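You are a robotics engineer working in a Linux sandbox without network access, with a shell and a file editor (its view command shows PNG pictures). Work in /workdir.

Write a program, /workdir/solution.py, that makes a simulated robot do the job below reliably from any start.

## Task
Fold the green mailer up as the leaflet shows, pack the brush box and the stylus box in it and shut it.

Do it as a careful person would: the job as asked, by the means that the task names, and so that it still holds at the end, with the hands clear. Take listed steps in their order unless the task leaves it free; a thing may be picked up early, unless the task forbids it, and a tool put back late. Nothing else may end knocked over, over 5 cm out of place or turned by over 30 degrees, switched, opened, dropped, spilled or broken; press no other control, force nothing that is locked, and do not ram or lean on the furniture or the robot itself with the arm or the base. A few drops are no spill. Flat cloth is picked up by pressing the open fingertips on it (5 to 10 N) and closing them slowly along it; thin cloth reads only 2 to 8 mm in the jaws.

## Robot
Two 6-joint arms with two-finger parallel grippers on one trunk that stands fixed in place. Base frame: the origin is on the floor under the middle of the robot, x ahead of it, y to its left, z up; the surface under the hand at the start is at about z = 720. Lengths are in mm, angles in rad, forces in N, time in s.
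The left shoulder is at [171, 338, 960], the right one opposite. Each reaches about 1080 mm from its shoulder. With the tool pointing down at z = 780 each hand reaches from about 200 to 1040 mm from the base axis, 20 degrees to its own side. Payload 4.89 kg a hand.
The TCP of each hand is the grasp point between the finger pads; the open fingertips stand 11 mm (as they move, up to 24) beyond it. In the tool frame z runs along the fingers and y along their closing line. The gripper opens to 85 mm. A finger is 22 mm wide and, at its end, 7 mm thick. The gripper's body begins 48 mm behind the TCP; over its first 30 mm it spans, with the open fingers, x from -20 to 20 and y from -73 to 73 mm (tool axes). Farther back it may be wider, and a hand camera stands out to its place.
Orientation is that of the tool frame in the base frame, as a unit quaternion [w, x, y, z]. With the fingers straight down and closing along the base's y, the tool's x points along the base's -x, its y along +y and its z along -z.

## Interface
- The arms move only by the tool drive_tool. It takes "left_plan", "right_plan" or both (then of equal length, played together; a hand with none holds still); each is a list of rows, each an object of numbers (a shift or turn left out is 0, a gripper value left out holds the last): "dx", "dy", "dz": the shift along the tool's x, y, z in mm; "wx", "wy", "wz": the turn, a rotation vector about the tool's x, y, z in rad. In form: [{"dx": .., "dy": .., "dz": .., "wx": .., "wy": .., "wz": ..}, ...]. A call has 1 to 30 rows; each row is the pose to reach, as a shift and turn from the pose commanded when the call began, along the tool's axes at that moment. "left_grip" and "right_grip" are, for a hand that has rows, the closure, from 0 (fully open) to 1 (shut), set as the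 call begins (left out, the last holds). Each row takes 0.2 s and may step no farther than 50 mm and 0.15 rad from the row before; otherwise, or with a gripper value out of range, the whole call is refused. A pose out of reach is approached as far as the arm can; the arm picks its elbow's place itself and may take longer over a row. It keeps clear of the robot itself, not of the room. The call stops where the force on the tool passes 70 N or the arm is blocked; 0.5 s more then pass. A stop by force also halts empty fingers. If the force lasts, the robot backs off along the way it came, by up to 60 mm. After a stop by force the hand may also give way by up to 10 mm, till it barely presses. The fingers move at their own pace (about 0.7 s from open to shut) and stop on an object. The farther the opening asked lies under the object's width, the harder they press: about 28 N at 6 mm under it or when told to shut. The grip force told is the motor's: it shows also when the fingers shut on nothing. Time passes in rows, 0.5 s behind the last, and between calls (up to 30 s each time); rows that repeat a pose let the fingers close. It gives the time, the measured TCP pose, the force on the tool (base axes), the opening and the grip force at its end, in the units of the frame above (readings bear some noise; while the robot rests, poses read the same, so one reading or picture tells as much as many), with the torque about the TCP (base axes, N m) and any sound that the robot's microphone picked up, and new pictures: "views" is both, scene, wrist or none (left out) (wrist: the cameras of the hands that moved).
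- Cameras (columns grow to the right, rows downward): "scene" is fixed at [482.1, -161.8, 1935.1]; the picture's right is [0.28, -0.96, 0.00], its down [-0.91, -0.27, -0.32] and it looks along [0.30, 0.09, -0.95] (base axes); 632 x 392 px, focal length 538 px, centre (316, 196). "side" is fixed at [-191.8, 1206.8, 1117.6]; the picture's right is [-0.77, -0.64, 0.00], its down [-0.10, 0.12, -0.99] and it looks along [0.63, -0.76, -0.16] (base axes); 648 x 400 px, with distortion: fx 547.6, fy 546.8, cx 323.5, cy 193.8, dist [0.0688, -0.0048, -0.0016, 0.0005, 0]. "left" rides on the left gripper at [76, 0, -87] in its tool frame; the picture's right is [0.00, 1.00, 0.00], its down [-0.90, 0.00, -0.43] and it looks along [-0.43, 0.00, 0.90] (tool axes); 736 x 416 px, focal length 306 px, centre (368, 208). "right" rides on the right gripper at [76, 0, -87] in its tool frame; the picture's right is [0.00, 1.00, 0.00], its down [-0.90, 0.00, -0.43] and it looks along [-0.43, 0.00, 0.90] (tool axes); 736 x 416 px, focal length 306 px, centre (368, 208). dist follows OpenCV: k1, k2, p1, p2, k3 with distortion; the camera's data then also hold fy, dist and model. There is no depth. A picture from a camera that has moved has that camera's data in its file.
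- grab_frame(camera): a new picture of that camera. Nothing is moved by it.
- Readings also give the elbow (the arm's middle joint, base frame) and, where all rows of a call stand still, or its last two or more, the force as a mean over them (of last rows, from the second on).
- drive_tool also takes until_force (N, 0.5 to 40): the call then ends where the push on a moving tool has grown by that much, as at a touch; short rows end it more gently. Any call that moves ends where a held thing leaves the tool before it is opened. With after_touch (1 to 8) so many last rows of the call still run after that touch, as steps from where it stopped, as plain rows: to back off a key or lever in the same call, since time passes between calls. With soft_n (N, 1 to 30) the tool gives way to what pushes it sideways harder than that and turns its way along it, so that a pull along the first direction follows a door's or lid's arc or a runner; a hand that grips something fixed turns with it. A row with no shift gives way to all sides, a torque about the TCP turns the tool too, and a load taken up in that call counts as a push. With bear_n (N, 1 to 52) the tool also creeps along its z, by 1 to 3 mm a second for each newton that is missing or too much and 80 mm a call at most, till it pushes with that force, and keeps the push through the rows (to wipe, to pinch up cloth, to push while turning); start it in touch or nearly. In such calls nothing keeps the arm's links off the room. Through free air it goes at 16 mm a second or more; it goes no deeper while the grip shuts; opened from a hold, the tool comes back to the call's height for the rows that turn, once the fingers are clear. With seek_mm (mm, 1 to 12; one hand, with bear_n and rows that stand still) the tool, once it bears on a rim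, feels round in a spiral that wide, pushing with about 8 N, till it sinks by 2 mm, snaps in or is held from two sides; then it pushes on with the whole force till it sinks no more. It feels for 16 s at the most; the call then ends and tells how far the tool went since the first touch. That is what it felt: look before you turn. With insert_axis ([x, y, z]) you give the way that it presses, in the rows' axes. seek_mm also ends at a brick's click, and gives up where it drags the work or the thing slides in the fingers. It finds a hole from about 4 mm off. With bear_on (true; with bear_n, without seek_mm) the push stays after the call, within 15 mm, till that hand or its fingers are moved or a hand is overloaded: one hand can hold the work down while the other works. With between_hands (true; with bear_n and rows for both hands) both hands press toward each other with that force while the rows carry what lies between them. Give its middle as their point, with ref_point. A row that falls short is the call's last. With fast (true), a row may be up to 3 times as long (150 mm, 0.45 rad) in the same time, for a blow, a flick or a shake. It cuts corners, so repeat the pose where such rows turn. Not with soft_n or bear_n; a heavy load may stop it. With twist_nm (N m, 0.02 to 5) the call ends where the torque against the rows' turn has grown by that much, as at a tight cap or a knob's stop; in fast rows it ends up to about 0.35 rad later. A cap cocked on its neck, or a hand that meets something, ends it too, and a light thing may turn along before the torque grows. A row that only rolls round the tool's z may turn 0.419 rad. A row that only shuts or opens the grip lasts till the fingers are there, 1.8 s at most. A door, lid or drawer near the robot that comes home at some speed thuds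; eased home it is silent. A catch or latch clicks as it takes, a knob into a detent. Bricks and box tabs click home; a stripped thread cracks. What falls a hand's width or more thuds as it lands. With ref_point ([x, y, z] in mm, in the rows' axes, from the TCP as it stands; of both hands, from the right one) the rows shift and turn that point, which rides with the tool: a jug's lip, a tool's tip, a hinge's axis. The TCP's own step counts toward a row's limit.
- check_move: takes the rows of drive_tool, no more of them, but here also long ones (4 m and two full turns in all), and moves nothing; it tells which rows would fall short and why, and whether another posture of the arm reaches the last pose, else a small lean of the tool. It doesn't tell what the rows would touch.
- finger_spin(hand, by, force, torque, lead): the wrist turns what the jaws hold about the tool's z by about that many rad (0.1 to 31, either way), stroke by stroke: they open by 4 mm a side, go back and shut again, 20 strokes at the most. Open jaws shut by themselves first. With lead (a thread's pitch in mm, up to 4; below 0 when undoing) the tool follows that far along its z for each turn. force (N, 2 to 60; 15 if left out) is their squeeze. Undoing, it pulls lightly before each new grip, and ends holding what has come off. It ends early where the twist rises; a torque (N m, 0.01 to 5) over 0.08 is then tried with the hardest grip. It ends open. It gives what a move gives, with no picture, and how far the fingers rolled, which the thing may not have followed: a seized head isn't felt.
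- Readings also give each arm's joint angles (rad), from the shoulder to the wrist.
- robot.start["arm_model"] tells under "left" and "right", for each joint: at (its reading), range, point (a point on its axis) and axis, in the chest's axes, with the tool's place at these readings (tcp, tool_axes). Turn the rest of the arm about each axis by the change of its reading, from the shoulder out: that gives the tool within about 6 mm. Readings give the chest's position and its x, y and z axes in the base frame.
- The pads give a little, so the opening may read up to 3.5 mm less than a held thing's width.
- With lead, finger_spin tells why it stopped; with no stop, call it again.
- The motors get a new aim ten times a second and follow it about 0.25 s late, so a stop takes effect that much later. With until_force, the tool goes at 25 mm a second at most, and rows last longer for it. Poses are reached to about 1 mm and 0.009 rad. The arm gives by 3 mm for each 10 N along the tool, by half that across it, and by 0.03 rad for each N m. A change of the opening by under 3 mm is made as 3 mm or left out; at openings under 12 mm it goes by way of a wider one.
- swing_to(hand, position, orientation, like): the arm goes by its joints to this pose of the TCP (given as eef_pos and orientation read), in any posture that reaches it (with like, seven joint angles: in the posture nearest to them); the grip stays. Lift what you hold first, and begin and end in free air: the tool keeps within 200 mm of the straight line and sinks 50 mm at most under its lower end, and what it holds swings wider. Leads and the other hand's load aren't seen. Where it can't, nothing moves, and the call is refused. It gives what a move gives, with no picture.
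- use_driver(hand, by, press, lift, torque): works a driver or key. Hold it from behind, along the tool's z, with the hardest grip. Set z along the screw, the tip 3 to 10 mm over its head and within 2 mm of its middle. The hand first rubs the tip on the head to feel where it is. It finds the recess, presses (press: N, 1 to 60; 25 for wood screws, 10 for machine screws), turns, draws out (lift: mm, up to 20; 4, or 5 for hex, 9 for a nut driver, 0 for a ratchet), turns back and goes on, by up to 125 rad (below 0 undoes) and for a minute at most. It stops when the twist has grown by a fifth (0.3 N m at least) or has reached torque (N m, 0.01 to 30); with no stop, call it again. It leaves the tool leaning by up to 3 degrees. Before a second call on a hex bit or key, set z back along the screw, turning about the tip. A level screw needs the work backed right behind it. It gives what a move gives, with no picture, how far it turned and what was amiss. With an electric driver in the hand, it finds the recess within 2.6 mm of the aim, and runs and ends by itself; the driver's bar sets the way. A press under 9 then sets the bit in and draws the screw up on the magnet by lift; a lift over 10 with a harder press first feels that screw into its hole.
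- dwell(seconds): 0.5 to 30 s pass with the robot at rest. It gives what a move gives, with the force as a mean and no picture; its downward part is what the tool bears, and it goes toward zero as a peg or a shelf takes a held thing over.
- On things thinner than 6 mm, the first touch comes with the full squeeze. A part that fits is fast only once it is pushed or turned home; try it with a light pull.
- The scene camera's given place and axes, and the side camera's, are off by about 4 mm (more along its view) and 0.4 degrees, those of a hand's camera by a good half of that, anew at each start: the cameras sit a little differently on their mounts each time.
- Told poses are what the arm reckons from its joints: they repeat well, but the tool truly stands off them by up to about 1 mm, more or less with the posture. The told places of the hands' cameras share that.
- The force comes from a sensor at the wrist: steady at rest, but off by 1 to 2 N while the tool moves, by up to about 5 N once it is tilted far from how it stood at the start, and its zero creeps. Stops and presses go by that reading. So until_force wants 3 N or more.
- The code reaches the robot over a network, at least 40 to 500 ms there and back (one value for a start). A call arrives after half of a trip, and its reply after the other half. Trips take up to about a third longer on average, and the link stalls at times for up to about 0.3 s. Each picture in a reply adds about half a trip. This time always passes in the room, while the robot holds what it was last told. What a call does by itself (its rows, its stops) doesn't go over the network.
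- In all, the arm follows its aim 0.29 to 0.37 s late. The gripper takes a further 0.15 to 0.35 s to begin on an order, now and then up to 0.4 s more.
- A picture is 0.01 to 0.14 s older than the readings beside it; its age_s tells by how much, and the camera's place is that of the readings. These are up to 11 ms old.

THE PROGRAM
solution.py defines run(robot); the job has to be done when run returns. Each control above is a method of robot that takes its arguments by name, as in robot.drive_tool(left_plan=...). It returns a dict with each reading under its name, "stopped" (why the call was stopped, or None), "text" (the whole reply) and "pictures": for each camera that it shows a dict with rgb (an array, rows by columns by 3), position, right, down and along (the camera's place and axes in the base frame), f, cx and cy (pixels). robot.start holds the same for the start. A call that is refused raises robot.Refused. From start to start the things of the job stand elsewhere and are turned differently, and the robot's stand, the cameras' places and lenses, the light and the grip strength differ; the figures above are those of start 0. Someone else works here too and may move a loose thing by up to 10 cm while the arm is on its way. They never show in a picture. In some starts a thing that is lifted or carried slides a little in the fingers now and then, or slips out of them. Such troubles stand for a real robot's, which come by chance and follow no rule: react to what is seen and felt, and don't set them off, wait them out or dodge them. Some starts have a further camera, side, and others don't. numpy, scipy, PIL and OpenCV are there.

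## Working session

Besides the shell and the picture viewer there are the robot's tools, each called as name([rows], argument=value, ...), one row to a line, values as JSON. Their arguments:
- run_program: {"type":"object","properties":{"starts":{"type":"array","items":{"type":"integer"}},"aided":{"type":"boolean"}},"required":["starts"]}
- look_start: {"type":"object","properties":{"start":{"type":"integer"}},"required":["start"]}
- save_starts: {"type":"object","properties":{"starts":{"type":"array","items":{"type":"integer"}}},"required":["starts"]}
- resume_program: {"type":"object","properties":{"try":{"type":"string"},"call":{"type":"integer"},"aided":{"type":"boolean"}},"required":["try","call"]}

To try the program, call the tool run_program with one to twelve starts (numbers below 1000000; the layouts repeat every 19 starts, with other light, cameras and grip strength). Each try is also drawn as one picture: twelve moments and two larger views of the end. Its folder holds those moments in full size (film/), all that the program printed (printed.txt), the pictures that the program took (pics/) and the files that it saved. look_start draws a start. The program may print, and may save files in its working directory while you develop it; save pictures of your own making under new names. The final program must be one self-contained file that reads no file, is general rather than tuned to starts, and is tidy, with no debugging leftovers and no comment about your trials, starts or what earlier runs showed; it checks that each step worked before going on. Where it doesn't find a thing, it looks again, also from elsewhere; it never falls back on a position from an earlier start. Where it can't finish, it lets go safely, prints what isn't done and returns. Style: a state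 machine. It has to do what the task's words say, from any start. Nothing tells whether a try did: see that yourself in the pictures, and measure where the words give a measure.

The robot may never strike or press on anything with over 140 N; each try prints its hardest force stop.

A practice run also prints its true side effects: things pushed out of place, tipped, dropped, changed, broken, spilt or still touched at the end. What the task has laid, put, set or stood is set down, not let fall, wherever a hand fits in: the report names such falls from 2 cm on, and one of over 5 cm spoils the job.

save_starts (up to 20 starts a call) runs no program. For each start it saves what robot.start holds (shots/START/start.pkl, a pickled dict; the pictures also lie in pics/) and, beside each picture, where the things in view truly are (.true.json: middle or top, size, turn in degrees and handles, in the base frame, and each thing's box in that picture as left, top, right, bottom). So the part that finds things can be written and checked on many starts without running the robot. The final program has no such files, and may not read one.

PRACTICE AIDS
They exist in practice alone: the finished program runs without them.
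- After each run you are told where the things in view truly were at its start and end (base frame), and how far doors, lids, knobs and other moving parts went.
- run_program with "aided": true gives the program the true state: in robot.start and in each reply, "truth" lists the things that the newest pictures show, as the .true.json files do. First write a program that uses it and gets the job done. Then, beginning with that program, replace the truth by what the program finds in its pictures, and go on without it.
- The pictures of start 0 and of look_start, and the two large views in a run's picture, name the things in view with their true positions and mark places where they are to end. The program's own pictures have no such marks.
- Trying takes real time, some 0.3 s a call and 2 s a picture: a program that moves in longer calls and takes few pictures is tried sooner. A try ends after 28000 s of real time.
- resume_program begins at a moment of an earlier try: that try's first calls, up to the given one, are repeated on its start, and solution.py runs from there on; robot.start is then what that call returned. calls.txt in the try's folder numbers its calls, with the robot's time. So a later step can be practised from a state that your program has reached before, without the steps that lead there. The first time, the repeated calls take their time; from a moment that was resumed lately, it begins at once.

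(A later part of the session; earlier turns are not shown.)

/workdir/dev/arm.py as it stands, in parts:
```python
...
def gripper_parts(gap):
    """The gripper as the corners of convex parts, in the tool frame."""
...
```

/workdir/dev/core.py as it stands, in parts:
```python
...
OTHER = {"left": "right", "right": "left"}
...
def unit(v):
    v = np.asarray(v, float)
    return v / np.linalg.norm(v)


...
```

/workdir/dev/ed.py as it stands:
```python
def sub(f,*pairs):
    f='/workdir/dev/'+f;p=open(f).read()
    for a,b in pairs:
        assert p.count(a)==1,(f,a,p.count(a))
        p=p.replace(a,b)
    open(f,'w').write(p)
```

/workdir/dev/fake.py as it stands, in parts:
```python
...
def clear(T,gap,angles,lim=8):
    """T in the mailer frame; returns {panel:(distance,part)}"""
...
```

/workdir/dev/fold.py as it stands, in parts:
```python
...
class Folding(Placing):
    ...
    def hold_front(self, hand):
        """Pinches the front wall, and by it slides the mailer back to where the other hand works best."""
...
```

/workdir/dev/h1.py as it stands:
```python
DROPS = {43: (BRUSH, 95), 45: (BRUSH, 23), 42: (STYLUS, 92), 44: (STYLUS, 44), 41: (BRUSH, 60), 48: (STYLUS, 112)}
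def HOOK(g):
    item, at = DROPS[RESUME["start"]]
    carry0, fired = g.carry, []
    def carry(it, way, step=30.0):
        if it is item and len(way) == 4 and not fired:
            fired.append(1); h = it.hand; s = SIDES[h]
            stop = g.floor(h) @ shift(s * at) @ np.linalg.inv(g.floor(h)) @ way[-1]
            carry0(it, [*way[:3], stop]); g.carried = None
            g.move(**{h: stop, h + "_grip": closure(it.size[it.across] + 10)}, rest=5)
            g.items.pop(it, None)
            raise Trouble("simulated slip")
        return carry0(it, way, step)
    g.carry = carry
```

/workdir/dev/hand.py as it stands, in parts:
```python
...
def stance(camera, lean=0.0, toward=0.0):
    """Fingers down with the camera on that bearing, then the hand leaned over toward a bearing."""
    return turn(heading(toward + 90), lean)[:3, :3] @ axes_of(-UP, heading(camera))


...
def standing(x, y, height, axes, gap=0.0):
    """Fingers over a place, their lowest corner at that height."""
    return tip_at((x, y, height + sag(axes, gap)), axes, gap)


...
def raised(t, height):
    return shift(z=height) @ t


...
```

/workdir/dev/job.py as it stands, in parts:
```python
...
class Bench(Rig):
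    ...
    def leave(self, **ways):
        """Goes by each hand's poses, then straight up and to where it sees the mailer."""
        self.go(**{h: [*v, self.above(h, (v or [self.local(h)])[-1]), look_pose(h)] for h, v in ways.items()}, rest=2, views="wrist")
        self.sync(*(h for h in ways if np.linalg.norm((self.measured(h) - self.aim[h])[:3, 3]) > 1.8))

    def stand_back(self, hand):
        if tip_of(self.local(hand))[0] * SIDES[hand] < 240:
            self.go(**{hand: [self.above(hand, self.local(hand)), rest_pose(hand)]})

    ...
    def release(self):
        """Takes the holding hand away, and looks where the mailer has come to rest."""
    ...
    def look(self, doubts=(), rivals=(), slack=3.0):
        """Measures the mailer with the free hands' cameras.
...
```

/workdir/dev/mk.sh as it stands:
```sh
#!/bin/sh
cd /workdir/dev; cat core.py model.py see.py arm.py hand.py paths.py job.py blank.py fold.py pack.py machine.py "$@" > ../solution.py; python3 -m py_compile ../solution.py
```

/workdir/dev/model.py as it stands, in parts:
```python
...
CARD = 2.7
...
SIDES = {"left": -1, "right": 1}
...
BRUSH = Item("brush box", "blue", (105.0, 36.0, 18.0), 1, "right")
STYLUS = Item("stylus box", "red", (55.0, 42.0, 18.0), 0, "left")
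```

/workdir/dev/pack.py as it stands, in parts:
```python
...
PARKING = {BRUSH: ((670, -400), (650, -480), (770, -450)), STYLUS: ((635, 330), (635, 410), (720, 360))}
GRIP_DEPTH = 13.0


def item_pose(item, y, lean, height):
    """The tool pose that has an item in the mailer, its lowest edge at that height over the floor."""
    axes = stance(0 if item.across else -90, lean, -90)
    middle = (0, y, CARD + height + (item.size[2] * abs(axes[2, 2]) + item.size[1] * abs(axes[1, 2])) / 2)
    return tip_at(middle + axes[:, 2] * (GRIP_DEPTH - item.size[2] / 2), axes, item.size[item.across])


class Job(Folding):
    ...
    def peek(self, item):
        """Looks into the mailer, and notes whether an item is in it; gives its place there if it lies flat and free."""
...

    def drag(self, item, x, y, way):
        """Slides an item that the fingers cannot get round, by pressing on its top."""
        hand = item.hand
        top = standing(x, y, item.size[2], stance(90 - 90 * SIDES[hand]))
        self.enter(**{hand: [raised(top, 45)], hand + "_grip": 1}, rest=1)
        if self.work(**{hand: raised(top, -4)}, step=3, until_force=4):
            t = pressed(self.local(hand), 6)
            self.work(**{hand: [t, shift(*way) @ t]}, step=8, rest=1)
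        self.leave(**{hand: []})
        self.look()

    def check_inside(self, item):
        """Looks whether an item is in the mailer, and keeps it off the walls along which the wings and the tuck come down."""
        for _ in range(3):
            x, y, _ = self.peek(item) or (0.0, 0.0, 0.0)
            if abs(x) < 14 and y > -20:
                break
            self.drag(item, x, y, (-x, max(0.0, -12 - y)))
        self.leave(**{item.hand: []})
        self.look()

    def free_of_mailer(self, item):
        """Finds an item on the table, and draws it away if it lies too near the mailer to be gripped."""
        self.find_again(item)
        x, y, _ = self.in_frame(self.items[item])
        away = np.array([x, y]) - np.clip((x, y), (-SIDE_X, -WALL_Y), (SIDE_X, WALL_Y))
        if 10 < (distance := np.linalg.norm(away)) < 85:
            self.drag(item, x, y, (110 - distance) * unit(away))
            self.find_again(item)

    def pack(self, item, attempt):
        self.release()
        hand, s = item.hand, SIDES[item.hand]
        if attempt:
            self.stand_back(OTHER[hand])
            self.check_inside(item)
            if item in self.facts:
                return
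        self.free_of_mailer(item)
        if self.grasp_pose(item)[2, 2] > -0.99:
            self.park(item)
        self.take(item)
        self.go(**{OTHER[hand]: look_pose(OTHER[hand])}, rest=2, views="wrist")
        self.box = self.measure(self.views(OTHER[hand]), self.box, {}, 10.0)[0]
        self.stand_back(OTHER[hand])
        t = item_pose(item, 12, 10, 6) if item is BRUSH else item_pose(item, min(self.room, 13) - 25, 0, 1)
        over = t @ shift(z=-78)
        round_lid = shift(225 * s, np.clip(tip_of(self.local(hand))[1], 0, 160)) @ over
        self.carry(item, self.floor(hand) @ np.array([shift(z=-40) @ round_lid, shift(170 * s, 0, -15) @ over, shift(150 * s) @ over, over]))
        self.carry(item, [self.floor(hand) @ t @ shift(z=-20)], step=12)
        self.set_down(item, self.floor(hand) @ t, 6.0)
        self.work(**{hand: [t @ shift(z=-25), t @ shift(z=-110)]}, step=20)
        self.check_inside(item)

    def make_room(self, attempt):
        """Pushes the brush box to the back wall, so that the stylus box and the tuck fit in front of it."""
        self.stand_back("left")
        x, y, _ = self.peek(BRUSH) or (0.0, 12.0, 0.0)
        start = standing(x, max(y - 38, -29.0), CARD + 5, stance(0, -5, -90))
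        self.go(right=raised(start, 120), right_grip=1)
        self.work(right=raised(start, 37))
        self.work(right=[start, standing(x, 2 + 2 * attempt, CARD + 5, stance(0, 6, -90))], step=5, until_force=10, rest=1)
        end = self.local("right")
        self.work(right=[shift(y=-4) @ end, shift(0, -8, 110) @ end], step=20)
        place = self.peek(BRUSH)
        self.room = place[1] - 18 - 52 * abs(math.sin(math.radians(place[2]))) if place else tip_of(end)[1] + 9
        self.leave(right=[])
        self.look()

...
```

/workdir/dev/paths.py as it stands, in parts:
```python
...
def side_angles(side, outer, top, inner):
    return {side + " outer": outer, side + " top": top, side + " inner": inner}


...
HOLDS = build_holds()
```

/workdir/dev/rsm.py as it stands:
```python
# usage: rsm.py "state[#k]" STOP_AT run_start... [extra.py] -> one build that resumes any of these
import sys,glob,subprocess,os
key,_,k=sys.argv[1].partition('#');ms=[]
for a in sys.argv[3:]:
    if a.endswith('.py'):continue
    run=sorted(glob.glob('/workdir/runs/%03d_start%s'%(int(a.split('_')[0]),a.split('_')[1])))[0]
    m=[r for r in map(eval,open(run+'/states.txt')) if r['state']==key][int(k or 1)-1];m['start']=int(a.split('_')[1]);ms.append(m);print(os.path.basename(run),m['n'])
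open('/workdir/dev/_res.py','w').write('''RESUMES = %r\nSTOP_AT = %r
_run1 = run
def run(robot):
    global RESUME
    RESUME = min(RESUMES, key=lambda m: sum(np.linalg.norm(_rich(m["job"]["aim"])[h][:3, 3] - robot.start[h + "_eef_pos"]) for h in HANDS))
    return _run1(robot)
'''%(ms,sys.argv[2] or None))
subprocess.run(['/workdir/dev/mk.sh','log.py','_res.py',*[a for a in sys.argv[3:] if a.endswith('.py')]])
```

```bash
cd /workdir/dev && cat dry.py core.py && grep -n "BRUSH\|STYLUS" see.py
```

```text
# kinematic dry run of solution.py: catches code errors, row limits, unreachable rows and near misses in travel()
import sys,pickle,io,contextlib,os,json,glob,traceback
exec(''.join(open(f'/workdir/dev/{n}.py').read() for n in('core','model','see','arm','hand','paths','job','blank','fold','pack','machine','fake')))
np.set_printoptions(precision=1, suppress=True, linewidth=200)
R=Rotation
ST=int(sys.argv[1]);QUICK=len(sys.argv)>2
S=pickle.load(open(f'/workdir/shots/{ST}/start.pkl','rb'))
TRUE={}
for f in glob.glob(f'/workdir/shots/{ST}/pics/*.true.json'):
    t=json.load(open(f));t=t.get('things',t) if isinstance(t,dict) else t
    TRUE.update({x['name']:x for x in t})
err=lambda *a:print(*a)
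def fit(views,state,free,reaches=None):return dict(state),{n:(10,10) for n in PANELS}
Bench.look=lambda s,*a,**k:None
Bench.measure=lambda s,v,st,*a,**k:(dict(st),1)
_views=Bench.views
Bench.views=lambda s,*c:_views(s,*c) if 'found' not in s.facts else [dict(S['pictures'][k],camera=k) for k in c]
PLACE={i:np.array([*x['centre'][:2],x['yaw']+(0 if x['size'][0]>x['size'][1] else 90)],float) for i in(BRUSH,STYLUS) for n,x in TRUE.items() if i.name in n}
Placing.spot=lambda s,v,i,base=0:PLACE[i].copy() if not base else np.array([*apply(s.floor(),(0,30,0))[:2],s.box['yaw']])
def share_inside(*a):return 1
def lid_gape(*a):return 0
_sd=Job.set_down
def _set_down(s,i,t,*a):
    PLACE[i][:2]=tip_of(t)[:2];return _sd(s,i,t,*a)
Job.set_down=_set_down
CUR=[None,None];STATE=['']
_tr=Bench.travel
def _travel(s,*a,**k):
    CUR[:]=s,'<'.join(f.name for f in traceback.extract_stack()[::-1] if f.name not in('go','_travel','<module>','run','act'))
    try:return _tr(s,*a,**k)
    finally:CUR[0]=None
Bench.travel=_travel
def _press(s,h,t,n=0):
    s.work(**{h:t});s.clicks+=STATE[0].startswith('seat')
Bench.press=_press
_bs=build_states
def build_states(job):
    d.job=job
    def wrapd(st):
        def act(a):
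            STATE[0]=st.name;st.act(a)
            if st.name=='calibrate the cameras':job.box.update(x=job.box['x']+5,y=job.box['y']+4,yaw=job.box['yaw']+2)
            if st.name=='lift the front wall':job.box.update(x=job.box['x']+2,y=job.box['y']+4,yaw=job.box['yaw']+3)
        return st._replace(act=act)
    return [wrapd(s) for s in _bs(job)]
def seg(a,b,c,e):
    s=np.linspace(0,1,14)[:,None];return np.linalg.norm((a+s*(b-a))[:,None]-(c+s*(e-c))[None],axis=2).min()
class Dry:
    class Refused(Exception):pass
    def __init__(s):
        s.start=S;s.r=dict(S);s.t=0;s.n=0
        s.arms={h:Arm(S['arm_model'][h],np.array(S['chest position'])) for h in HANDS}
        s.q={h:np.array(S[h+'_joint angles']) for h in s.arms}
        s.T={h:pose(S[h+'_eef_pos'],R.from_quat(np.roll(S[h+'_orientation'],-1)).as_matrix()) for h in s.arms}
    def out(s,**k):
        r=dict(s.r,time_s=s.t,stopped=None,text='',pictures={});r.update(k)
        for h,T in s.T.items():
            r[h+'_eef_pos']=list(T[:3,3]);r[h+'_orientation']=list(np.roll(R.from_matrix(T[:3,:3]).as_quat(),1));r[h+'_joint angles']=list(s.q[h])
            low=apply(T,gripper_parts(r[h+'_finger_gap'])[0])[:,2].min()
            r[h+'_wrist_force']=[0,0,max(0,722-low)*2.7];r[h+'_grip_force']=20
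            if any(f.name=='lift_edge' for f in traceback.extract_stack()) and k.get('push'):r[h+"_wrist_force"]=T[:3,0]*22+(0,0,5)
            if r[h+'_finger_gap']==0:r[h+'_finger_gap']=2
        return r
    def links(s,h):
        t,ax,p=s.arms[h].forward(s.q[h]);return [(p[2],p[3],55),(p[3],p[4],50),(p[4],apply(t,(0,0,-200)),52),(apply(t,(0,0,-200)),apply(t,(0,0,-60)),45)]
    def drive_tool(s,**k):
        s.n+=1;n=0;log={};qs={};tag=f'{STATE[0]} call {s.n}'
        for h in s.T:
            rows=k.get(h+'_plan')
            if not rows:continue
            assert 1<=len(rows)<=30 and n in(0,len(rows));n=len(rows);a=s.T[h];p=a;bad=0;log[h]=[];qs[h]=[];low=999
            if h+'_grip' in k:assert 0<=k[h+'_grip']<=1;s.r[h+'_finger_gap']=85*(1-k[h+'_grip'])
            for w in rows:
                b=a@pose([w.get(x,0) for x in('dx','dy','dz')],R.from_rotvec([w.get(x,0) for x in('wx','wy','wz')]).as_matrix())
                assert np.linalg.norm(b[:3,3]-p[:3,3])<=50 and np.linalg.norm(rotvec(p,b))<=.15
                q=s.arms[h].inverse(b,s.q[h]);p=b;log[h].append(b)
                if q is None:bad+=1
                else:s.q[h]=q;low=min(low,s.arms[h].forward(q)[2][3][2])
                qs[h].append(s.q[h])
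            if low<835:err(f'{tag} {h}: forearm end at {low:.0f}')
            if bad:err(f'{tag} {h}: {bad}/{n} rows out of reach, end {p[:3,3].round()} q {s.q[h].round(1)}')
            s.T[h]=p
        near=(999,)
        for i in range(n):
            for h in qs:s.q[h]=qs[h][i]
            near=min(near,min((round(seg(a,b,c,e)-r1-r2),j,m,i) for j,(a,b,r1) in enumerate(s.links('left')) for m,(c,e,r2) in enumerate(s.links('right'))))
        if near[0]<30:err(f'{tag}: arms {near}')
        if CUR[0] and not QUICK:
            g=CUR[0];Mi=np.linalg.inv(g.floor());worst={}
            for i in range(n):
                P={h:Mi@(log[h][i] if h in log else s.T[h]) for h in s.T};gp={h:s.r[h+'_finger_gap'] for h in s.T}
                for h in log:
                    for nm,(dd,part) in clear(P[h],gp[h],g.box,5).items():
                        if nm not in('table','floor') or dd<-1.5:worst[h[0],nm]=min(worst.get((h[0],nm),(99,)),(round(dd),part,i))
                if np.linalg.norm(P['left'][:3,3]-P['right'][:3,3])<330:
                    dd,part=hh(P['left'],gp['left'],P['right'],gp['right'])
                    if dd<20:worst['HH']=min(worst.get('HH',(99,)),(round(dd),part,i))
            if worst:err(f'{tag} {CUR[1]} rows {n}:',str(worst).replace("'",""))
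        s.t+=.2*n+.9
        fr=[f.name for f in traceback.extract_stack()]
        return s.out(stopped='touch' if 'feel_table' in fr else None,push=len(log)==2)
    def grab_frame(s,camera):return s.out(pictures={camera:S['pictures'][camera]})
    def dwell(s,seconds):s.t+=seconds;return s.out()
def _feel(s,h):s.move(**{h:raised(s.aim[h],-8)});return 720.
Placing.feel_table=_feel
d=Dry()
run(d)
print('dry',ST,d.n,'calls',round(d.t),'s')
"""Folds a card mailer from its flat blank, packs two small boxes in it and shuts it."""
import math
import re
from collections import Counter, namedtuple
from functools import partial

import cv2
import numpy as np
from scipy.optimize import least_squares
from scipy.spatial.transform import Rotation

HANDS = ("left", "right")
OTHER = {"left": "right", "right": "left"}
UP = np.array([0.0, 0.0, 1.0])
KEYS = ("dx", "dy", "dz", "wx", "wy", "wz")


def unit(v):
    v = np.asarray(v, float)
    return v / np.linalg.norm(v)


def pose(position=(0, 0, 0), axes=None):
    t = np.eye(4)
    t[:3, 3] = position
    if axes is not None:
        t[:3, :3] = axes
    return t


def axes_of(z, x):
    z = unit(z)
    x = unit(np.asarray(x, float) - z * np.dot(x, z))
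    return np.column_stack([x, np.cross(z, x), z])


def turn(axis, degrees, about=(0, 0, 0)):
    r = Rotation.from_rotvec(unit(axis) * math.radians(degrees)).as_matrix()
    about = np.asarray(about, float)
    return pose(about - r @ about, r)


def shift(x=0.0, y=0.0, z=0.0):
    return pose((x, y, z))


def apply(t, points):
    return np.asarray(points, float) @ t[:3, :3].T + t[:3, 3]


def rotvec(a, b):
    return Rotation.from_matrix(a[:3, :3].T @ b[:3, :3]).as_rotvec()


def blend(a, b, s):
    r = a[:3, :3] @ Rotation.from_rotvec(rotvec(a, b) * s).as_matrix()
    return pose(a[:3, 3] + s * (b[:3, 3] - a[:3, 3]), r)


class Trouble(Exception):
    """A step did not go as planned."""


class Rig:
    """The two arms, driven by whole poses."""

    def __init__(self, robot):
        self.robot = robot
        self.last = robot.start
        self.aim = {h: self.measured(h) for h in HANDS}
        self.clicks = 0
        self.carried = None

    def measured(self, hand):
        w, x, y, z = self.last[hand + "_orientation"]
        return pose(self.last[hand + "_eef_pos"], Rotation.from_quat([x, y, z, w]).as_matrix())

    def force(self, hand):
        return np.array(self.last[hand + "_wrist_force"], float)

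    def gap(self, hand):
        return self.last[hand + "_finger_gap"]

    def sync(self, *hands):
        for hand in hands:
            self.aim[hand] = self.measured(hand)

    def note(self, reply):
        self.last = reply
        self.clicks += any(line.startswith("heard") and "click" in line for line in reply["text"].splitlines())

    def dwell(self, seconds):
        self.note(self.robot.dwell(seconds=seconds))

    def move(self, left=None, right=None, step=40.0, swing=0.13, rest=0, views=None, **options):
        """Goes straight by each hand's poses, step mm and swing rad a row at most, and stays for rest rows.

        Tells why the robot stopped early, if it did."""
        ways = {h: [self.aim[h], *np.reshape(w, (-1, 4, 4))] for h, w in zip(HANDS, (left, right)) if w is not None}
        rows = {h: [] for h in ways}
        for k in range(1, max(map(len, ways.values()))):
            legs = {h: (w[min(k, len(w)) - 1], w[min(k, len(w) - 1)]) for h, w in ways.items()}
            parts = max(max(np.linalg.norm((b - a)[:3, 3]) / step, np.linalg.norm(rotvec(a, b)) / swing) for a, b in legs.values())
            parts = max(1, math.ceil(parts - 1e-6))
            for hand, (a, b) in legs.items():
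                rows[hand] += [blend(a, b, (i + 1) / parts) for i in range(parts)]
        rows = {h: r + r[-1:] * rest for h, r in rows.items()}
        count = max(map(len, rows.values()))
        for first in range(0, count, 30):
            call = dict(options, views=views) if views and first + 30 >= count else dict(options)
            for hand in rows:
                a = self.aim[hand]
                call[hand + "_plan"] = [dict(zip(KEYS, map(float, [*((b - a)[:3, 3] @ a[:3, :3]), *rotvec(a, b)])))
                                        for b in rows[hand][first:first + 30]]
            self.note(self.robot.drive_tool(**call))
            if stopped := self.last["stopped"]:
                wanted = dict(self.aim)
                self.sync(*HANDS)
                if "blocked" in stopped or max(np.linalg.norm(self.force(h)) for h in HANDS) > 65:
                    raise Trouble(stopped)
                if "left the tool" in stopped and not self.carried:
                    done = first + int(re.search(r"\d+", stopped)[0]) - 1
                    wanted.update({h: r[done:] for h, r in rows.items()})
                    return self.move(**wanted, step=step, swing=swing, views=views, **options)
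                return stopped
            for hand in rows:
                self.aim[hand] = rows[hand][first:first + 30][-1]
                short = np.linalg.norm((self.measured(hand) - self.aim[hand])[:3, 3])
                if short > 25 or short > 1.5 and hand + " hand out of reach" in self.last["text"]:
                    self.sync(hand)
                if short > 25:
                    raise Trouble("the %s arm fell short of its pose" % hand)
        return None
```

```bash
cd /workdir/dev && cat > /workdir/tmp/mr.py <<'E'
exec(''.join(open(f'/workdir/dev/{n}.py').read() for n in('core','model','see','arm','hand','paths','job','blank','fold','pack','machine','fake')))
box=dict(front=88,back=88,lid=-30,tuck=0)
for s in SIDES:
    box.update(side_angles(s,90,90,90)); box[s+' front ear']=90; box[s+' back ear']=90
for p in gripper_parts(0): print(p.min(0),p.max(0))
for y in (-25,-29,-33):
  for cam,lean in ((0,-5),(0,-10),(0,-15),(0,-20),(-90,0),(-90,-5)):
    for h in (CARD+5,CARD+11):
        t=standing(0,y,h,stance(cam,lean,-90))
        c=clear(t,0,box,15)
        print(y,cam,lean,h,{k:(round(v[0],1),v[1]) for k,v in c.items() if k not in('table','floor')})
E
python3 /workdir/tmp/mr.py; grep -h -A8 "== make room" /workdir/runs/052_*/trace.txt | grep "make_room:.* R1[0-9]" | cut -c1-170
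```

```text
[-11.           0.         -14.00161139] [11.          6.5        23.99838861]
[ -8.5          6.         -16.00161139] [ 8.5        13.         16.49838861]
[-13.5          1.         -38.00161139] [ 13.5         30.         -14.00161139]
[ -7.  18. -95.] [  7.          63.         -26.00161139]
[-20.   2. -90.] [ 20.          20.         -20.00161139]
[-11.          -6.5        -14.00161139] [11.         -0.         23.99838861]
[ -8.5        -13.         -16.00161139] [ 8.5        -6.         16.49838861]
[-13.5        -30.         -38.00161139] [ 13.5         -1.         -14.00161139]
[ -7. -63. -95.] [  7.         -18.         -26.00161139]
[-20. -20. -90.] [ 20.          -2.         -20.00161139]
[ -16.  -43. -106.] [ 16.  43. -49.]
[ -38.  -38. -200.] [  38.   38. -103.]
[ -52.  -52. -295.] [  52.   52. -195.]
[ -59.  -18. -124.] [-35.  18. -84.]
[  63.  -16. -118.] [101.  16. -85.]
[  35.   -8. -128.] [  69.    8. -103.]
-25 0 -5 7.7 {'front': (np.float64(4.3), 'foll+link')}
-25 0 -5 13.7 {'front': (np.float64(8.2), 'foll+link')}
-25 0 -10 7.7 {'front': (np.float64(8.3), 'link'), 'lid': (np.float64(13.7), 'link')}
-25 0 -10 13.7 {'front': (np.float64(12.3), 'link')}
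-25 0 -15 7.7 {'front': (np.float64(13.2), 'link'), 'back': (np.float64(12.9), 'link'), 'lid': (np.float64(4.8), 'link')}
-25 0 -15 13.7 {'lid': (np.float64(8.0), 'link')}
-25 0 -20 7.7 {'back': (np.float64(5.0), 'link'), 'lid': (np.float64(0.0), 'link')}
-25 0 -20 13.7 {'back': (np.float64(10.5), 'link'), 'lid': (np.float64(0.0), 'link')}
-25 -90 0 7.7 {'front': (np.float64(7.0), 'inlink')}
-25 -90 0 13.7 {'front': (np.float64(7.3), 'inlink')}
-25 -90 -5 7.7 {'front': (np.float64(11.2), 'inlink')}
-25 -90 -5 13.7 {'front': (np.float64(11.9), 'inlink')}
-29 0 -5 7.7 {'front': (np.float64(1.5), 'foll')}
-29 0 -5 13.7 {'front': (np.float64(5.2), 'foll')}
-29 0 -10 7.7 {'front': (np.float64(6.1), 'foll+link')}
-29 0 -10 13.7 {'front': (np.float64(10.0), 'foll')}
-29 0 -15 7.7 {'front': (np.float64(10.3), 'link'), 'lid': (np.float64(8.2), 'link')}
-29 0 -15 13.7 {'front': (np.float64(11.9), 'back'), 'lid': (np.float64(11.4), 'link')}
-29 0 -20 7.7 {'front': (np.float64(12.7), 'back'), 'back': (np.float64(7.5), 'link'), 'lid': (np.float64(0.0), 'link')}
-29 0 -20 13.7 {'front': (np.float64(12.9), 'back'), 'back': (np.float64(12.3), 'link'), 'lid': (np.float64(2.7), 'link')}
-29 -90 0 7.7 {'front': (np.float64(3.0), 'inlink')}
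-29 -90 0 13.7 {'front': (np.float64(3.4), 'inlink')}
-29 -90 -5 7.7 {'front': (np.float64(7.3), 'inlink')}
-29 -90 -5 13.7 {'front': (np.float64(8.2), 'inlink')}
-33 0 -5 7.7 {'front': (np.float64(0.0), 'foll')}
-33 0 -5 13.7 {'front': (np.float64(2.4), 'foll')}
-33 0 -10 7.7 {'front': (np.float64(3.2), 'foll')}
-33 0 -10 13.7 {'front': (np.float64(6.7), 'back+foll')}
-33 0 -15 7.7 {'front': (np.float64(7.7), 'back+foll+link'), 'lid': (np.float64(11.6), 'link')}
-33 0 -15 13.7 {'front': (np.float64(7.9), 'back'), 'lid': (np.float64(14.8), 'link')}
-33 0 -20 7.7 {'front': (np.float64(8.7), 'back'), 'back': (np.float64(9.2), 'link'), 'lid': (np.float64(2.9), 'link')}
-33 0 -20 13.7 {'front': (np.float64(8.9), 'back'), 'back': (np.float64(14.6), 'link'), 'lid': (np.float64(6.1), 'link')}
-33 -90 0 7.7 {'front': (np.float64(0.0), 'inlink')}
-33 -90 0 13.7 {'front': (np.float64(1.1), 'inlink')}
-33 -90 -5 7.7 {'front': (np.float64(3.3), 'inlink')}
-33 -90 -5 13.7 {'front': (np.float64(4.9), 'inlink')}
232 t656.2 make_room:1607 R14 p[0.7 2.  8.2] f[-0.4  0.8  1.1] g0.0
224 t665.4 make_room:1607 R14 p[3.  2.1 9.7] f[ 0.1 -1.2  0.2] g0.0
246 t750.0 make_room:1607 R14 p[0.9 1.8 9.3] f[ 0.3 -0.7 -0.1] g0.0
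230 t681.6 make_room:1607 R14 p[1.1 1.8 8.5] f[-0.  -0.4  0. ] g0.0
251 t778.0 make_room:1607 R14 p[1.9 2.4 8.8] f[ 0.6 -0.5  0. ] g0.0
265 t769.8 make_room:1607 R14 p[2.8 1.7 9.4] f[-0.4 -0.4  1.5] g0.0
245 t740.0 make_room:1607 R14 p[1.4 2.1 9.7] f[-0.3 -0.4  0.6] g0.0
259 t735.9 make_room:1607 R14 p[2.6 1.9 8.2] f[ 0.2 -1.   0.3] g0.0
236 t736.4 make_room:1607 R14 p[2.1 2.7 8.8] f[-0.1 -0.2 -0.4] g0.0
237 t705.3 make_room:1607 R14 p[4.  2.1 9.2] f[-0.  -0.9 -0.3] g0.0
```

```bash
cd /workdir/dev && cat > /workdir/tmp/mr2.py <<'E'
exec(''.join(open(f'/workdir/dev/{n}.py').read() for n in('core','model','see','arm','hand','paths','job','blank','fold','pack','machine','fake')))
box=dict(front=88,back=88,lid=-26,tuck=0)
for s in SIDES:
    box.update(side_angles(s,90,90,90)); box[s+' front ear']=90; box[s+' back ear']=90
for lean in (0,8,12,16):
  for x,y in ((0,-25),(0,-12),(0,12),(0,25),(25,0),(25,28),(25,-28),(50,-25),(50,-12),(50,25)):
    t=standing(x,y,20.7,stance(0,lean,0))
    H=HOLDS['front wall, left']
    c=clear(t,0,box,10)
    print(lean,x,y,[ (round(a),b) for a,b in (hh(H.pose,0,t,0),hh(H.pose,0,raised(t,45),0),hh(H.pose,0,raised(t,120),0))],{k:(round(float(v[0]),1),v[1]) for k,v in c.items() if k not in('table','floor')})
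E
python3 /workdir/tmp/mr2.py; grep -n "front wall, " fold.py pack.py blank.py
```

```text
0 0 -25 [(0, 'inlink/block'), (1, 'block/block'), (16, 'block/pad')] {'front': (8.5, 'foll')}
0 0 -12 [(1, 'block/body'), (4, 'block/block'), (20, 'block/inlink')] {}
0 0 12 [(6, 'palm/block'), (14, 'block/palm'), (32, 'block/foll')] {'lid': (3.8, 'link')}
0 0 25 [(11, 'link/block'), (18, 'block/link'), (40, 'wrist/block')] {'back': (8.5, 'foll'), 'lid': (0.0, 'link')}
0 25 0 [(16, 'block/block'), (16, 'block/block'), (46, 'block/inlink')] {}
0 25 28 [(33, 'link/block'), (43, 'block/palm'), (60, 'block/foll')] {'back': (6.5, 'foll'), 'lid': (0.0, 'foll+link')}
0 25 -28 [(1, 'block/block'), (1, 'block/block'), (39, 'block/pad')] {'front': (6.5, 'foll')}
0 50 -25 [(16, 'block/block'), (23, 'block/block'), (63, 'block/inlink')] {'front': (8.5, 'foll')}
0 50 -12 [(18, 'block/block'), (23, 'block/block'), (65, 'block/inlink')] {}
0 50 25 [(44, 'block/block'), (46, 'block/block'), (78, 'block/foll')] {'back': (8.5, 'foll'), 'lid': (0.0, 'link')}
8 0 -25 [(1, 'block/block'), (1, 'block/block'), (17, 'block/pad')] {'front': (7.9, 'foll')}
8 0 -12 [(4, 'block/block'), (4, 'block/block'), (22, 'block/back')] {}
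8 0 12 [(20, 'palm/block'), (26, 'block/palm'), (38, 'block/foll')] {'lid': (3.6, 'link')}
8 0 25 [(26, 'palm/block'), (30, 'block/link'), (46, 'block/foll')] {'back': (7.9, 'foll'), 'lid': (0.0, 'link')}
8 25 0 [(19, 'block/block'), (24, 'block/block'), (50, 'block/back')] {}
8 25 28 [(45, 'block/block'), (47, 'block/block'), (66, 'block/foll')] {'back': (6.1, 'foll'), 'lid': (0.0, 'foll+link')}
8 25 -28 [(9, 'block/block'), (18, 'block/block'), (41, 'block/pad')] {'front': (6.1, 'foll')}
8 50 -25 [(34, 'block/block'), (40, 'block/block'), (65, 'block/pad')] {'front': (7.9, 'foll'), 'right top': (5.9, 'inlink'), 'right inner': (5.4, 'inlink')}
8 50 -12 [(35, 'block/block'), (41, 'block/block'), (68, 'block/pad')] {'right top': (5.9, 'inlink'), 'right inner': (5.4, 'inlink')}
8 50 25 [(54, 'block/block'), (57, 'block/block'), (84, 'block/back')] {'back': (7.9, 'foll'), 'lid': (0.0, 'link'), 'right top': (5.9, 'inlink'), 'right inner': (5.4, 'inlink'), 'right wing': (6.5, 'link')}
12 0 -25 [(1, 'block/block'), (5, 'block/block'), (17, 'block/pad')] {'front': (7.3, 'foll')}
12 0 -12 [(4, 'block/block'), (6, 'block/block'), (23, 'block/back')] {}
12 0 12 [(28, 'block/block'), (28, 'block/block'), (39, 'block/back')] {'lid': (3.2, 'link')}
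12 0 25 [(33, 'palm/block'), (36, 'block/link'), (49, 'block/foll')] {'back': (7.3, 'foll'), 'lid': (0.0, 'link')}
12 25 0 [(25, 'block/block'), (31, 'block/block'), (50, 'block/back')] {}
12 25 28 [(48, 'block/block'), (51, 'block/block'), (67, 'block/back')] {'back': (5.4, 'foll'), 'lid': (0.0, 'foll+link')}
12 25 -28 [(17, 'block/block'), (27, 'block/block'), (41, 'block/pad')] {'front': (5.4, 'foll')}
12 50 -25 [(42, 'block/block'), (49, 'block/block'), (65, 'block/pad')] {'front': (7.3, 'foll'), 'right front ear': (7.4, 'inlink'), 'right outer': (8.2, 'inlink'), 'right top': (3.0, 'inlink'), 'right inner': (2.8, 'inlink')}
12 50 -12 [(43, 'block/block'), (49, 'block/block'), (68, 'block/pad')] {'right outer': (8.2, 'inlink'), 'right top': (3.0, 'inlink'), 'right inner': (2.8, 'inlink')}
12 50 25 [(60, 'block/block'), (64, 'block/block'), (84, 'block/back')] {'back': (7.3, 'foll'), 'lid': (0.0, 'link'), 'right back ear': (7.4, 'inlink'), 'right outer': (8.2, 'inlink'), 'right top': (3.0, 'inlink'), 'right inner': (2.8, 'inlink'), 'right wing': (0.2, 'link')}
16 0 -25 [(2, 'block/block'), (13, 'block/block'), (18, 'block/pad')] {'front': (6.7, 'foll')}
16 0 -12 [(6, 'block/block'), (13, 'block/block'), (23, 'block/back')] {}
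16 0 12 [(28, 'block/block'), (30, 'block/block'), (39, 'block/back')] {'lid': (2.6, 'link')}
16 0 25 [(41, 'block/block'), (42, 'block/link'), (51, 'block/back')] {'back': (6.7, 'foll'), 'lid': (0.0, 'link')}
16 25 0 [(32, 'block/block'), (39, 'block/block'), (51, 'block/back')] {}
16 25 28 [(52, 'block/block'), (56, 'block/block'), (67, 'block/back')] {'back': (4.6, 'foll'), 'lid': (0.0, 'foll+link')}
16 25 -28 [(25, 'block/block'), (35, 'block/block'), (41, 'block/pad')] {'front': (4.6, 'foll')}
16 50 -25 [(49, 'block/block'), (58, 'block/block'), (65, 'block/pad')] {'front': (6.7, 'foll'), 'right front ear': (5.2, 'inlink'), 'right outer': (5.3, 'inlink'), 'right top': (0.0, 'inlink'), 'right inner': (1.0, 'inlink')}
16 50 -12 [(50, 'block/block'), (58, 'block/block'), (68, 'block/pad')] {'right front ear': (8.7, 'inlink'), 'right outer': (5.3, 'inlink'), 'right top': (0.0, 'inlink'), 'right inner': (1.0, 'inlink')}
16 50 25 [(66, 'block/block'), (71, 'block/block'), (85, 'block/back')] {'back': (6.7, 'foll'), 'lid': (0.0, 'link'), 'right back ear': (5.2, 'inlink'), 'right outer': (5.3, 'inlink'), 'right top': (0.0, 'inlink'), 'right inner': (1.0, 'inlink'), 'right wing': (0.0, 'link')}
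fold.py:101:        """Pinches the front wall, and by it slides the mailer back to where the other hand works best."""
fold.py:102:        self.hold("front wall, " + hand)
```

```bash
cd /workdir/dev && cat fold.py
```

```text
# ---------------------------------------------------------------- folding

WINGS = ("left wing", "right wing")


class Folding(Placing):
    """A crease keeps only a part of a fold, so each panel is bent far beyond its angle and held there for a while."""

    keep = 0.575

    def overbend(self, attempt):
        return min(90 / self.keep + 6 * attempt, 166.0)

    def bear_on_table(self, hand, t):
        """The height over a pose at which the fingers just bear on the table, and the force read in free air."""
        idle, height = self.force(hand), 0.0
        for _ in range(3):
            height -= 2.8
            self.work(**{hand: raised(t, height)}, step=4, rest=3)
            borne = (self.force(hand) - idle)[2]
            if borne > 3:
                return height + SOFTNESS * (borne - 2.0), idle
        return -1.5, idle

    def lift_edge(self, hand, edge, first, last, seconds, newtons, gap=0.0):
        """Butts the fingertips against a panel's cut edge and carries it up by friction, so that it stays raised."""
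        first = first if first > 5 else 0.0
        beside = edge(first, -8)
        self.enter(**{hand: [raised(beside, 20), raised(beside, 5)], hand + "_grip": closure(gap)}, rest=3)
        height, idle = (-4.0, self.force(hand)) if first else self.bear_on_table(hand, beside)
        self.work(**{hand: raised(beside, height)}, rest=1)
        depth, holding = SOFTNESS * newtons, self.local(OTHER[hand])
        for _ in range(5):
            brace = shift(*(0.45 * depth * beside[:3, 0] * (1, 1, 0))) @ holding
            self.work(**{hand: raised(edge(first, depth), height), OTHER[hand]: brace}, step=4, rest=3)
            push = (self.force(hand) - idle) @ self.aim[hand][:3, 0]
            if push > 0.85 * newtons:
                break
            depth += min(0.45 * (newtons - push), 3.0)
        else:
            raise Trouble("the edge of the card was not felt")
        way = [raised(edge(a, depth), height) for a in sweep(first, last, 5)[1:]]
        self.work(**{hand: way[:3]}, step=2)
        self.work(**{hand: way[3:] or way[-1]}, step=5, rest=1)
        self.dwell(seconds)
        self.work(**{hand: edge(last, -8), OTHER[hand]: holding}, step=10)
        self.leave(**{hand: []})

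    def bend(self, hand, push, first, last, back_to, seconds=8.0):
        """Pushes a panel over, holds it so that its crease sets, and lets it come back gently."""
        self.work(**{hand: [push(a) for a in sweep(first, last, 12)]}, step=15, rest=1)
        self.dwell(seconds)
        self.work(**{hand: [push(a) for a in sweep(last, back_to, 15)[1:]]}, step=20)

    def lift_lid(self, attempt):
        self.hold("floor from the front")
        angle = 36 + 4 * attempt
        self.lift_edge("left", lid_edge, self.angle("lid"), angle, 5, 12)
        self.box.update(back=0.0, lid=0.4 * angle)
        self.look({"lid": (0, 40)})

    def lift_back(self, attempt):
        """Reaches under the raised lid and pushes it up by its root, which raises the back wall."""
        self.hold("floor from the front")
        way = lid_scoop(self.angle("lid"))
        self.enter(left=way[:1], left_grip=1)
        self.work(left=way[1:], step=10)
        self.bend("left", lid_push, 62, 105, 50)
        self.box.update(back=105 * self.keep, lid=14.0, tuck=0.0)
        self.leave(left=[shift(-90, 60) @ lid_push(50)])
        self.look({"back": (0, 100), "lid": (0, 90)}, [dict(back=0.0)])

    def lift_front(self, attempt):
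        self.hold("floor from the left")
        angle = min(62 + 6 * attempt, 80)
        self.lift_edge("right", front_edge, self.angle("front"), angle, 3, (10.5, 12.5, 9)[attempt % 3], FORK)
        self.box["front"] = 0.45 * angle
        self.look({"front": (0, 60)})

    def fold_wall(self, wall, angle, seconds=8.0):
        hand, first = ("left", 55) if wall == "back" else ("right", 21)
        self.enter(**{hand: [behind(wall)], hand + "_grip": 1})
        self.bend(hand, lambda a: wall_push(wall, a), first, angle, 70, seconds)
        self.leave(**{hand: [behind(wall)]})

    def fold_front(self, attempt):
        self.hold("floor from the left")
        self.fold_wall("front", self.overbend(attempt))
        self.box.update({"front": 90.0, "left front ear": -20.0, "right front ear": -20.0})
        self.look({"front": (20, 110), "left front ear+right front ear": (-30, 0)})

    def fold_back(self, attempt):
        self.hold("right flap")
        self.fold_wall("back", self.overbend(attempt))
        self.box.update({"back": 88.0, "lid": 5.0, "left back ear": -6.0, "right back ear": -6.0})
        self.look({"back": (50, 110), "lid": (-20, 40)})

    def hold_front(self, hand):
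        """Pinches the front wall, and by it slides the mailer back to where the other hand works best."""
        self.hold("front wall, " + hand)
        self.box["front"] = 90.0
        place = self.work_place if hand == "right" and "left" not in self.facts else WORK_PLACE
        off, turned = self.off_from(place)
        if off > 7 or turned > 3:
            t = self.local(hand)
            self.box.update(x=place[0], y=place[1], yaw=WORK_YAW)
            self.work(**{hand: t}, step=8, swing=0.04, rest=2)
            self.look()

    def fold_ear(self, side, wall, attempt):
        self.hold_front(OTHER[side])
        name = "%s %s ear" % (side, wall)
        first = min(self.angle(name), 60) - 17

        def push(angle):
            return ear_push(side, wall, self.box, angle)
        self.enter(**{side: [aside(side, push(first)), push(first)], side + "_grip": 1})
        self.bend(side, push, first, self.overbend(attempt), 65)
        self.box[name] = 90.0
        self.leave(**{side: [aside(side, push(65))]})
        self.look({"back": (60, 100), name: (-20, 120)})

    def straighten_back(self, attempt):
        """Pushing the ears in leans the back wall out again, and then their tips stand too high for the side walls."""
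        self.hold_front("right")
        self.fold_wall("back", 96 + 3 * attempt, 1 + 4 * attempt)
        self.box["back"] = 85.0
        self.look({"back": (60, 100)})

    def lift_side(self, side, attempt):
        self.hold_front(OTHER[side])
        self.lift_edge(side, side_edge(side), self.angle(side + " outer"), 86, 5 + 4 * attempt, 8.5)
        self.box.update(side_angles(side, 43.0, 0.0, 0.0))
        self.look({side + " outer": (0, 70)})

    def roll_side(self, side, attempt):
        """Stands the outer wall up and rolls the inner wall over the ears, between the two fingers."""
        self.hold_front(OTHER[side])
        clicks, (lead, way, gaps) = self.clicks, roll_way(side, self.bend_of(side) > 45)
        self.enter(**{side: lead, side + "_grip": closure(gaps[0])})
        for gap, t, after in zip(gaps, way, way[1:] + way[-1:]):
            self.work(**{side: [t, t, t, after], side + "_grip": closure(gap if gap > 10 else 3)}, step=12, rest=1)
        for height in (0.0, 2.5, 5.0, 0.0, 5.0):
            if 11.5 < self.gap(side) < 25:
                self.work(**{side: raised(way[-1], height), side + "_grip": 1}, rest=5)
        self.work(**{side: way[-1], side + "_grip": closure(32)}, rest=4)
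        self.box.update(side_angles(side, 90.0, 90.0, 90.0))
        self.leave(**{side: [raised(way[-1], 60)]})
        self.see_side(side, clicks)

    def see_side(self, side, clicks):
        if self.clicks > clicks:
            self.settle_side(side)
        self.look(rivals=[] if side in self.facts else [side_angles(side, *a) for a in ((45, 40, 40), (50, 15, 70))])

    def bend_of(self, side):
        return self.angle(side + " top") + self.angle(side + " inner")

    def rolled(self, side):
        return self.angle(side + " outer") > 78 and self.bend_of(side) > 160

    def settle_side(self, side):
        folds = {**side_angles(side, 90.0, 90.0, 90.0), side + " front ear": 90.0, side + " back ear": 90.0}
        if OTHER[side] in self.facts:
            folds.update(front=90.0, back=89.0)
        self.box.update(folds)
        self.settled.update(folds)
        self.facts.add(side)

    def seat_side(self, side, attempt):
        """Presses on the wall's top till the tab clicks into the floor."""
        self.hold_front(OTHER[side])
        clicks, top = self.clicks, shift(SIDES[side] * (0, -2.5, 2.5, 0)[attempt % 4]) @ wall_top(side)
        self.enter(**{side: [raised(top, 20)], side + "_grip": 1})
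        self.press(side, top, min(20 + 10 * attempt, 45))
        self.leave(**{side: [raised(top, 20)]})
        self.see_side(side, clicks)

    def lean_lid(self, degrees, attempt):
        """Bends the lid back by that much beyond the wall; till the sides stand, a back ear keeps the wall up meanwhile."""
        if "back" in self.settled:
            self.hold_front("left")
        else:
            self.hold("back ear")
        back, lid = self.angle("back"), self.angle("lid")
        last = degrees + 8 * attempt
        self.enter(right=[lid_prop(back, lid + 15) @ shift(z=-40), lid_prop(back, lid + 15)], right_grip=1)
        self.bend("right", lambda a: lid_prop(back, -a), -lid - 15, last, 0.6 * last - 25, 6)
        self.box["lid"] = 6 - 0.6 * last
        self.leave(right=[self.local("right") @ shift(z=-40)])
        self.look({"lid": (-60, 20)})
        self.release()

    def lid_under(self, degrees):
        return self.angle("back") + self.angle("lid") < degrees

    def fold_wings(self, attempt):
        """Folds both wings in, and lowers the lid by them till the side walls keep them."""
        self.release()
        if attempt:
            self.settled -= set(WINGS)
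            self.look({"lid": (-40, 95), **dict.fromkeys(WINGS, (0, 90))})
        back, lid = self.angle("back"), self.angle("lid")
        upright, lowered, eased = LID_UPRIGHT - back, 150 + 3 * attempt - back, 135 + 3 * attempt - back
        wings = {h: self.angle(h + " wing") for h in HANDS}

        def both(*stages, away=0.0, newtons=0.0):
            return {h: [pressed(wing_grip(h, back, a, wings[h] + share * (92 - wings[h])) @ shift(z=-away), newtons)
                        for a, share in stages] for h in HANDS}

        def grips(gap):
            return {h + "_grip": closure(gap) for h in HANDS}
        self.enter(**{h: both((lid, 0), away=45)[h] + both((lid, 0))[h] for h in HANDS}, **grips(38), rest=1)
        self.work(**both(*((a, 0) for a in sweep(lid, max(lid, upright)))), step=10)
        lid = max(lid, upright)
        self.work(**both((lid, 0)), **grips(0), rest=6)
        if not all(0.6 < self.gap(h) < 7 for h in HANDS):
            raise Trouble("a wing is not between the fingers")
        self.work(**both(*((a, 0) for a in sweep(lid, upright, 4)), newtons=7), step=10, rest=1)
        self.work(**both(*((upright, s) for s in np.linspace(0, 1, 17)), newtons=7), rest=1)
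        self.work(**both(*((a, 1) for a in sweep(upright, lowered, 4)), newtons=3), rest=1)
        self.dwell(8)
        self.work(**both(*((a, 1) for a in sweep(lowered, eased, 4))))
        ends = {h: wing_grip(h, back, eased, 87) for h in HANDS}
        self.work(**ends, rest=2)
        self.work(**ends, **grips(44), rest=5)
        self.box.update(dict.fromkeys(WINGS, 87.0), lid=eased - 8)
        self.leave(**{h: [t @ shift(z=-110)] for h, t in ends.items()})
        self.look({"lid": (0, 95), **dict.fromkeys(WINGS, (45, 90))})
        if self.wings_in():
            self.box.update(dict.fromkeys(WINGS, 87.0))
            self.settled.update(WINGS)

    def wings_in(self):
        return self.angle("lid") > 29 and all(self.angle(wing) > 72 for wing in WINGS)

    def fold_tuck(self, attempt):
        """Butts the tuck's end edge toward the lid's hinge and sweeps it round its crease."""
        self.hold("back wall")
        back, lid, tuck = map(self.angle, ("back", "lid", "tuck"))
        self.enter(right=[raised(tuck_end(back, lid, tuck, -18), 20), tuck_end(back, lid, tuck, -12)], right_grip=1, rest=2)
        idle, depth = self.force("right"), 0.0
        for depth in (0.0, 2.5, 5.0, 7.5) if tuck < 15 else ():
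            self.work(right=tuck_end(back, lid, tuck, depth), step=5, rest=2)
            if (self.force("right") - idle) @ self.aim["right"][:3, 0] > 10:
                break
        lids = lambda a: np.interp(a, (tuck, tuck + 25), (lid, 136 - back))
        self.work(right=[tuck_end(back, lids(a), a, np.interp(a, (0, 30, 80), (depth + 1, depth + 2, 1))) for a in sweep(tuck, 112, 6)], step=6, rest=1)
        self.dwell(5)
        self.work(right=[tuck_end(back, 136 - back, a) for a in sweep(112, 60, 12)] + [tuck_end(back, 136 - back, 60, -15)], step=10)
        self.box.update(lid=130 - back, tuck=66.0)
        self.leave(right=[raised(tuck_end(back, 136 - back, 60, -25), 50)])
        self.look({"lid": (0, 95), "tuck": (0, 120)})

    def shut_lid(self, attempt):
        """Leads the tuck in behind the front wall and presses the lid down level."""
        self.hold("back wall")
        back, lid, tuck = map(self.angle, ("back", "lid", "tuck"))
        entered = 159 - back
        if lid < 72 or tuck < 88:
            way = [straddle(back, lid, a) for a in sweep(tuck - 15, 122)]
            self.enter(right=[raised(way[0], 15)], right_grip=closure(STRADDLE))
            self.work(right=way + [straddle(back, a, 122) for a in sweep(lid, entered, 4)], step=8)
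            self.work(right=[lid_press(back, entered + 1, lean) for lean in sweep(40, -18)], step=8)
        else:
            entered = lid - 8
            self.enter(right=[lid_press(back, entered, back + entered - 180)], right_grip=closure(STRADDLE))
        way = [lid_press(back, a, back + a - 180) for a in sweep(entered + 2, 182.5 + attempt - back, 3)]
        self.work(right=way, step=4, until_force=20, rest=1)
        self.dwell(5)
        self.box.update(lid=180 - back, tuck=90.0)
        self.leave(right=[])
        self.release()
        self.go(left=rear_pose(), left_grip=0, rest=2, views="wrist")
        gape = lid_gape(corrected(self.views("left")[0], self.box), floor_pose(self.box))
        self.leave(left=[])
        self.box.update(lid=180 - back - gape, tuck=90 + gape)
        if gape < 3:
            self.facts.add("shut")
        elif gape > 20:
            self.look({"lid": (0, 75), "tuck": (0, 120)}, [dict(lid=55.0, tuck=70.0)])
```

```bash
cd /workdir/dev && cat > /workdir/tmp/e1.py <<'E'
exec(open('ed.py').read())
sub('pack.py',
('''GRIP_DEPTH = 13.0
''','''GRIP_DEPTH = 13.0
SEAT_Y = {BRUSH: 12.0, STYLUS: -12.0}
'''),
('''    def drag(self, item, x, y, way):
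        """Slides an item that the fingers cannot get round, by pressing on its top."""
        hand = item.hand
        top = standing(x, y, item.size[2], stance(90 - 90 * SIDES[hand]))
''','''    def drag(self, hand, x, y, height, way, lean=0.0):
        """Slides an item that the fingers cannot get round, by pressing on its top."""
        outward = 90 - 90 * SIDES[hand]
        top = standing(x, y, height, stance(outward, lean, outward))
'''),
('''            x, y, _ = self.peek(item) or (0.0, 0.0, 0.0)
            if abs(x) < 14 and y > -20:
                break
            self.drag(item, x, y, (-x, max(0.0, -12 - y)))
        self.leave(**{item.hand: []})
        self.look()
''','''            x, y, _ = self.peek(item) or (0.0, SEAT_Y[item], 0.0)
            self.leave(**{item.hand: []})
            self.look()
            end, short = abs(x) + item.size[0] / 2, SEAT_Y[item] - y
            if end < 68 and short < 10:
                return
            hand = "right" if x > 0 else "left"
            way = (SIDES[hand] * min(0.0, 56 - end), max(0.0, short))
            self.hold_front(OTHER[hand])
            self.drag(hand, SIDES[hand] * min(end - 12, 46), np.clip(y, -28, 20), CARD + item.size[2], way, 10.0)
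            self.release()
            self.stand_back(OTHER[item.hand])
'''),
('self.drag(item, x, y, (110 - distance) * unit(away))','self.drag(item.hand, x, y, item.size[2], (110 - distance) * unit(away))'),
('item_pose(item, 12, 10, 6) if item is BRUSH','item_pose(item, SEAT_Y[item], 10, 6) if item is BRUSH'),
('''        x, y, _ = self.peek(BRUSH) or (0.0, 12.0, 0.0)
        start = standing(x, max(y - 38, -29.0), CARD + 5, stance(0, -5, -90))
''','''        x, y, _ = self.peek(BRUSH) or (0.0, SEAT_Y[BRUSH], 0.0)
        start = standing(x, max(y - 38, -31.0), CARD + 5, stance(0, np.interp(y, (7, 13), (-13, -5)), -90))
'''))
E
python3 /workdir/tmp/e1.py && python3 rsm.py "pack the brush box" "shut the lid" 52_44 52_45 52_41 h1.py
```

```text
052_start44 206
052_start45 230
052_start41 201
```

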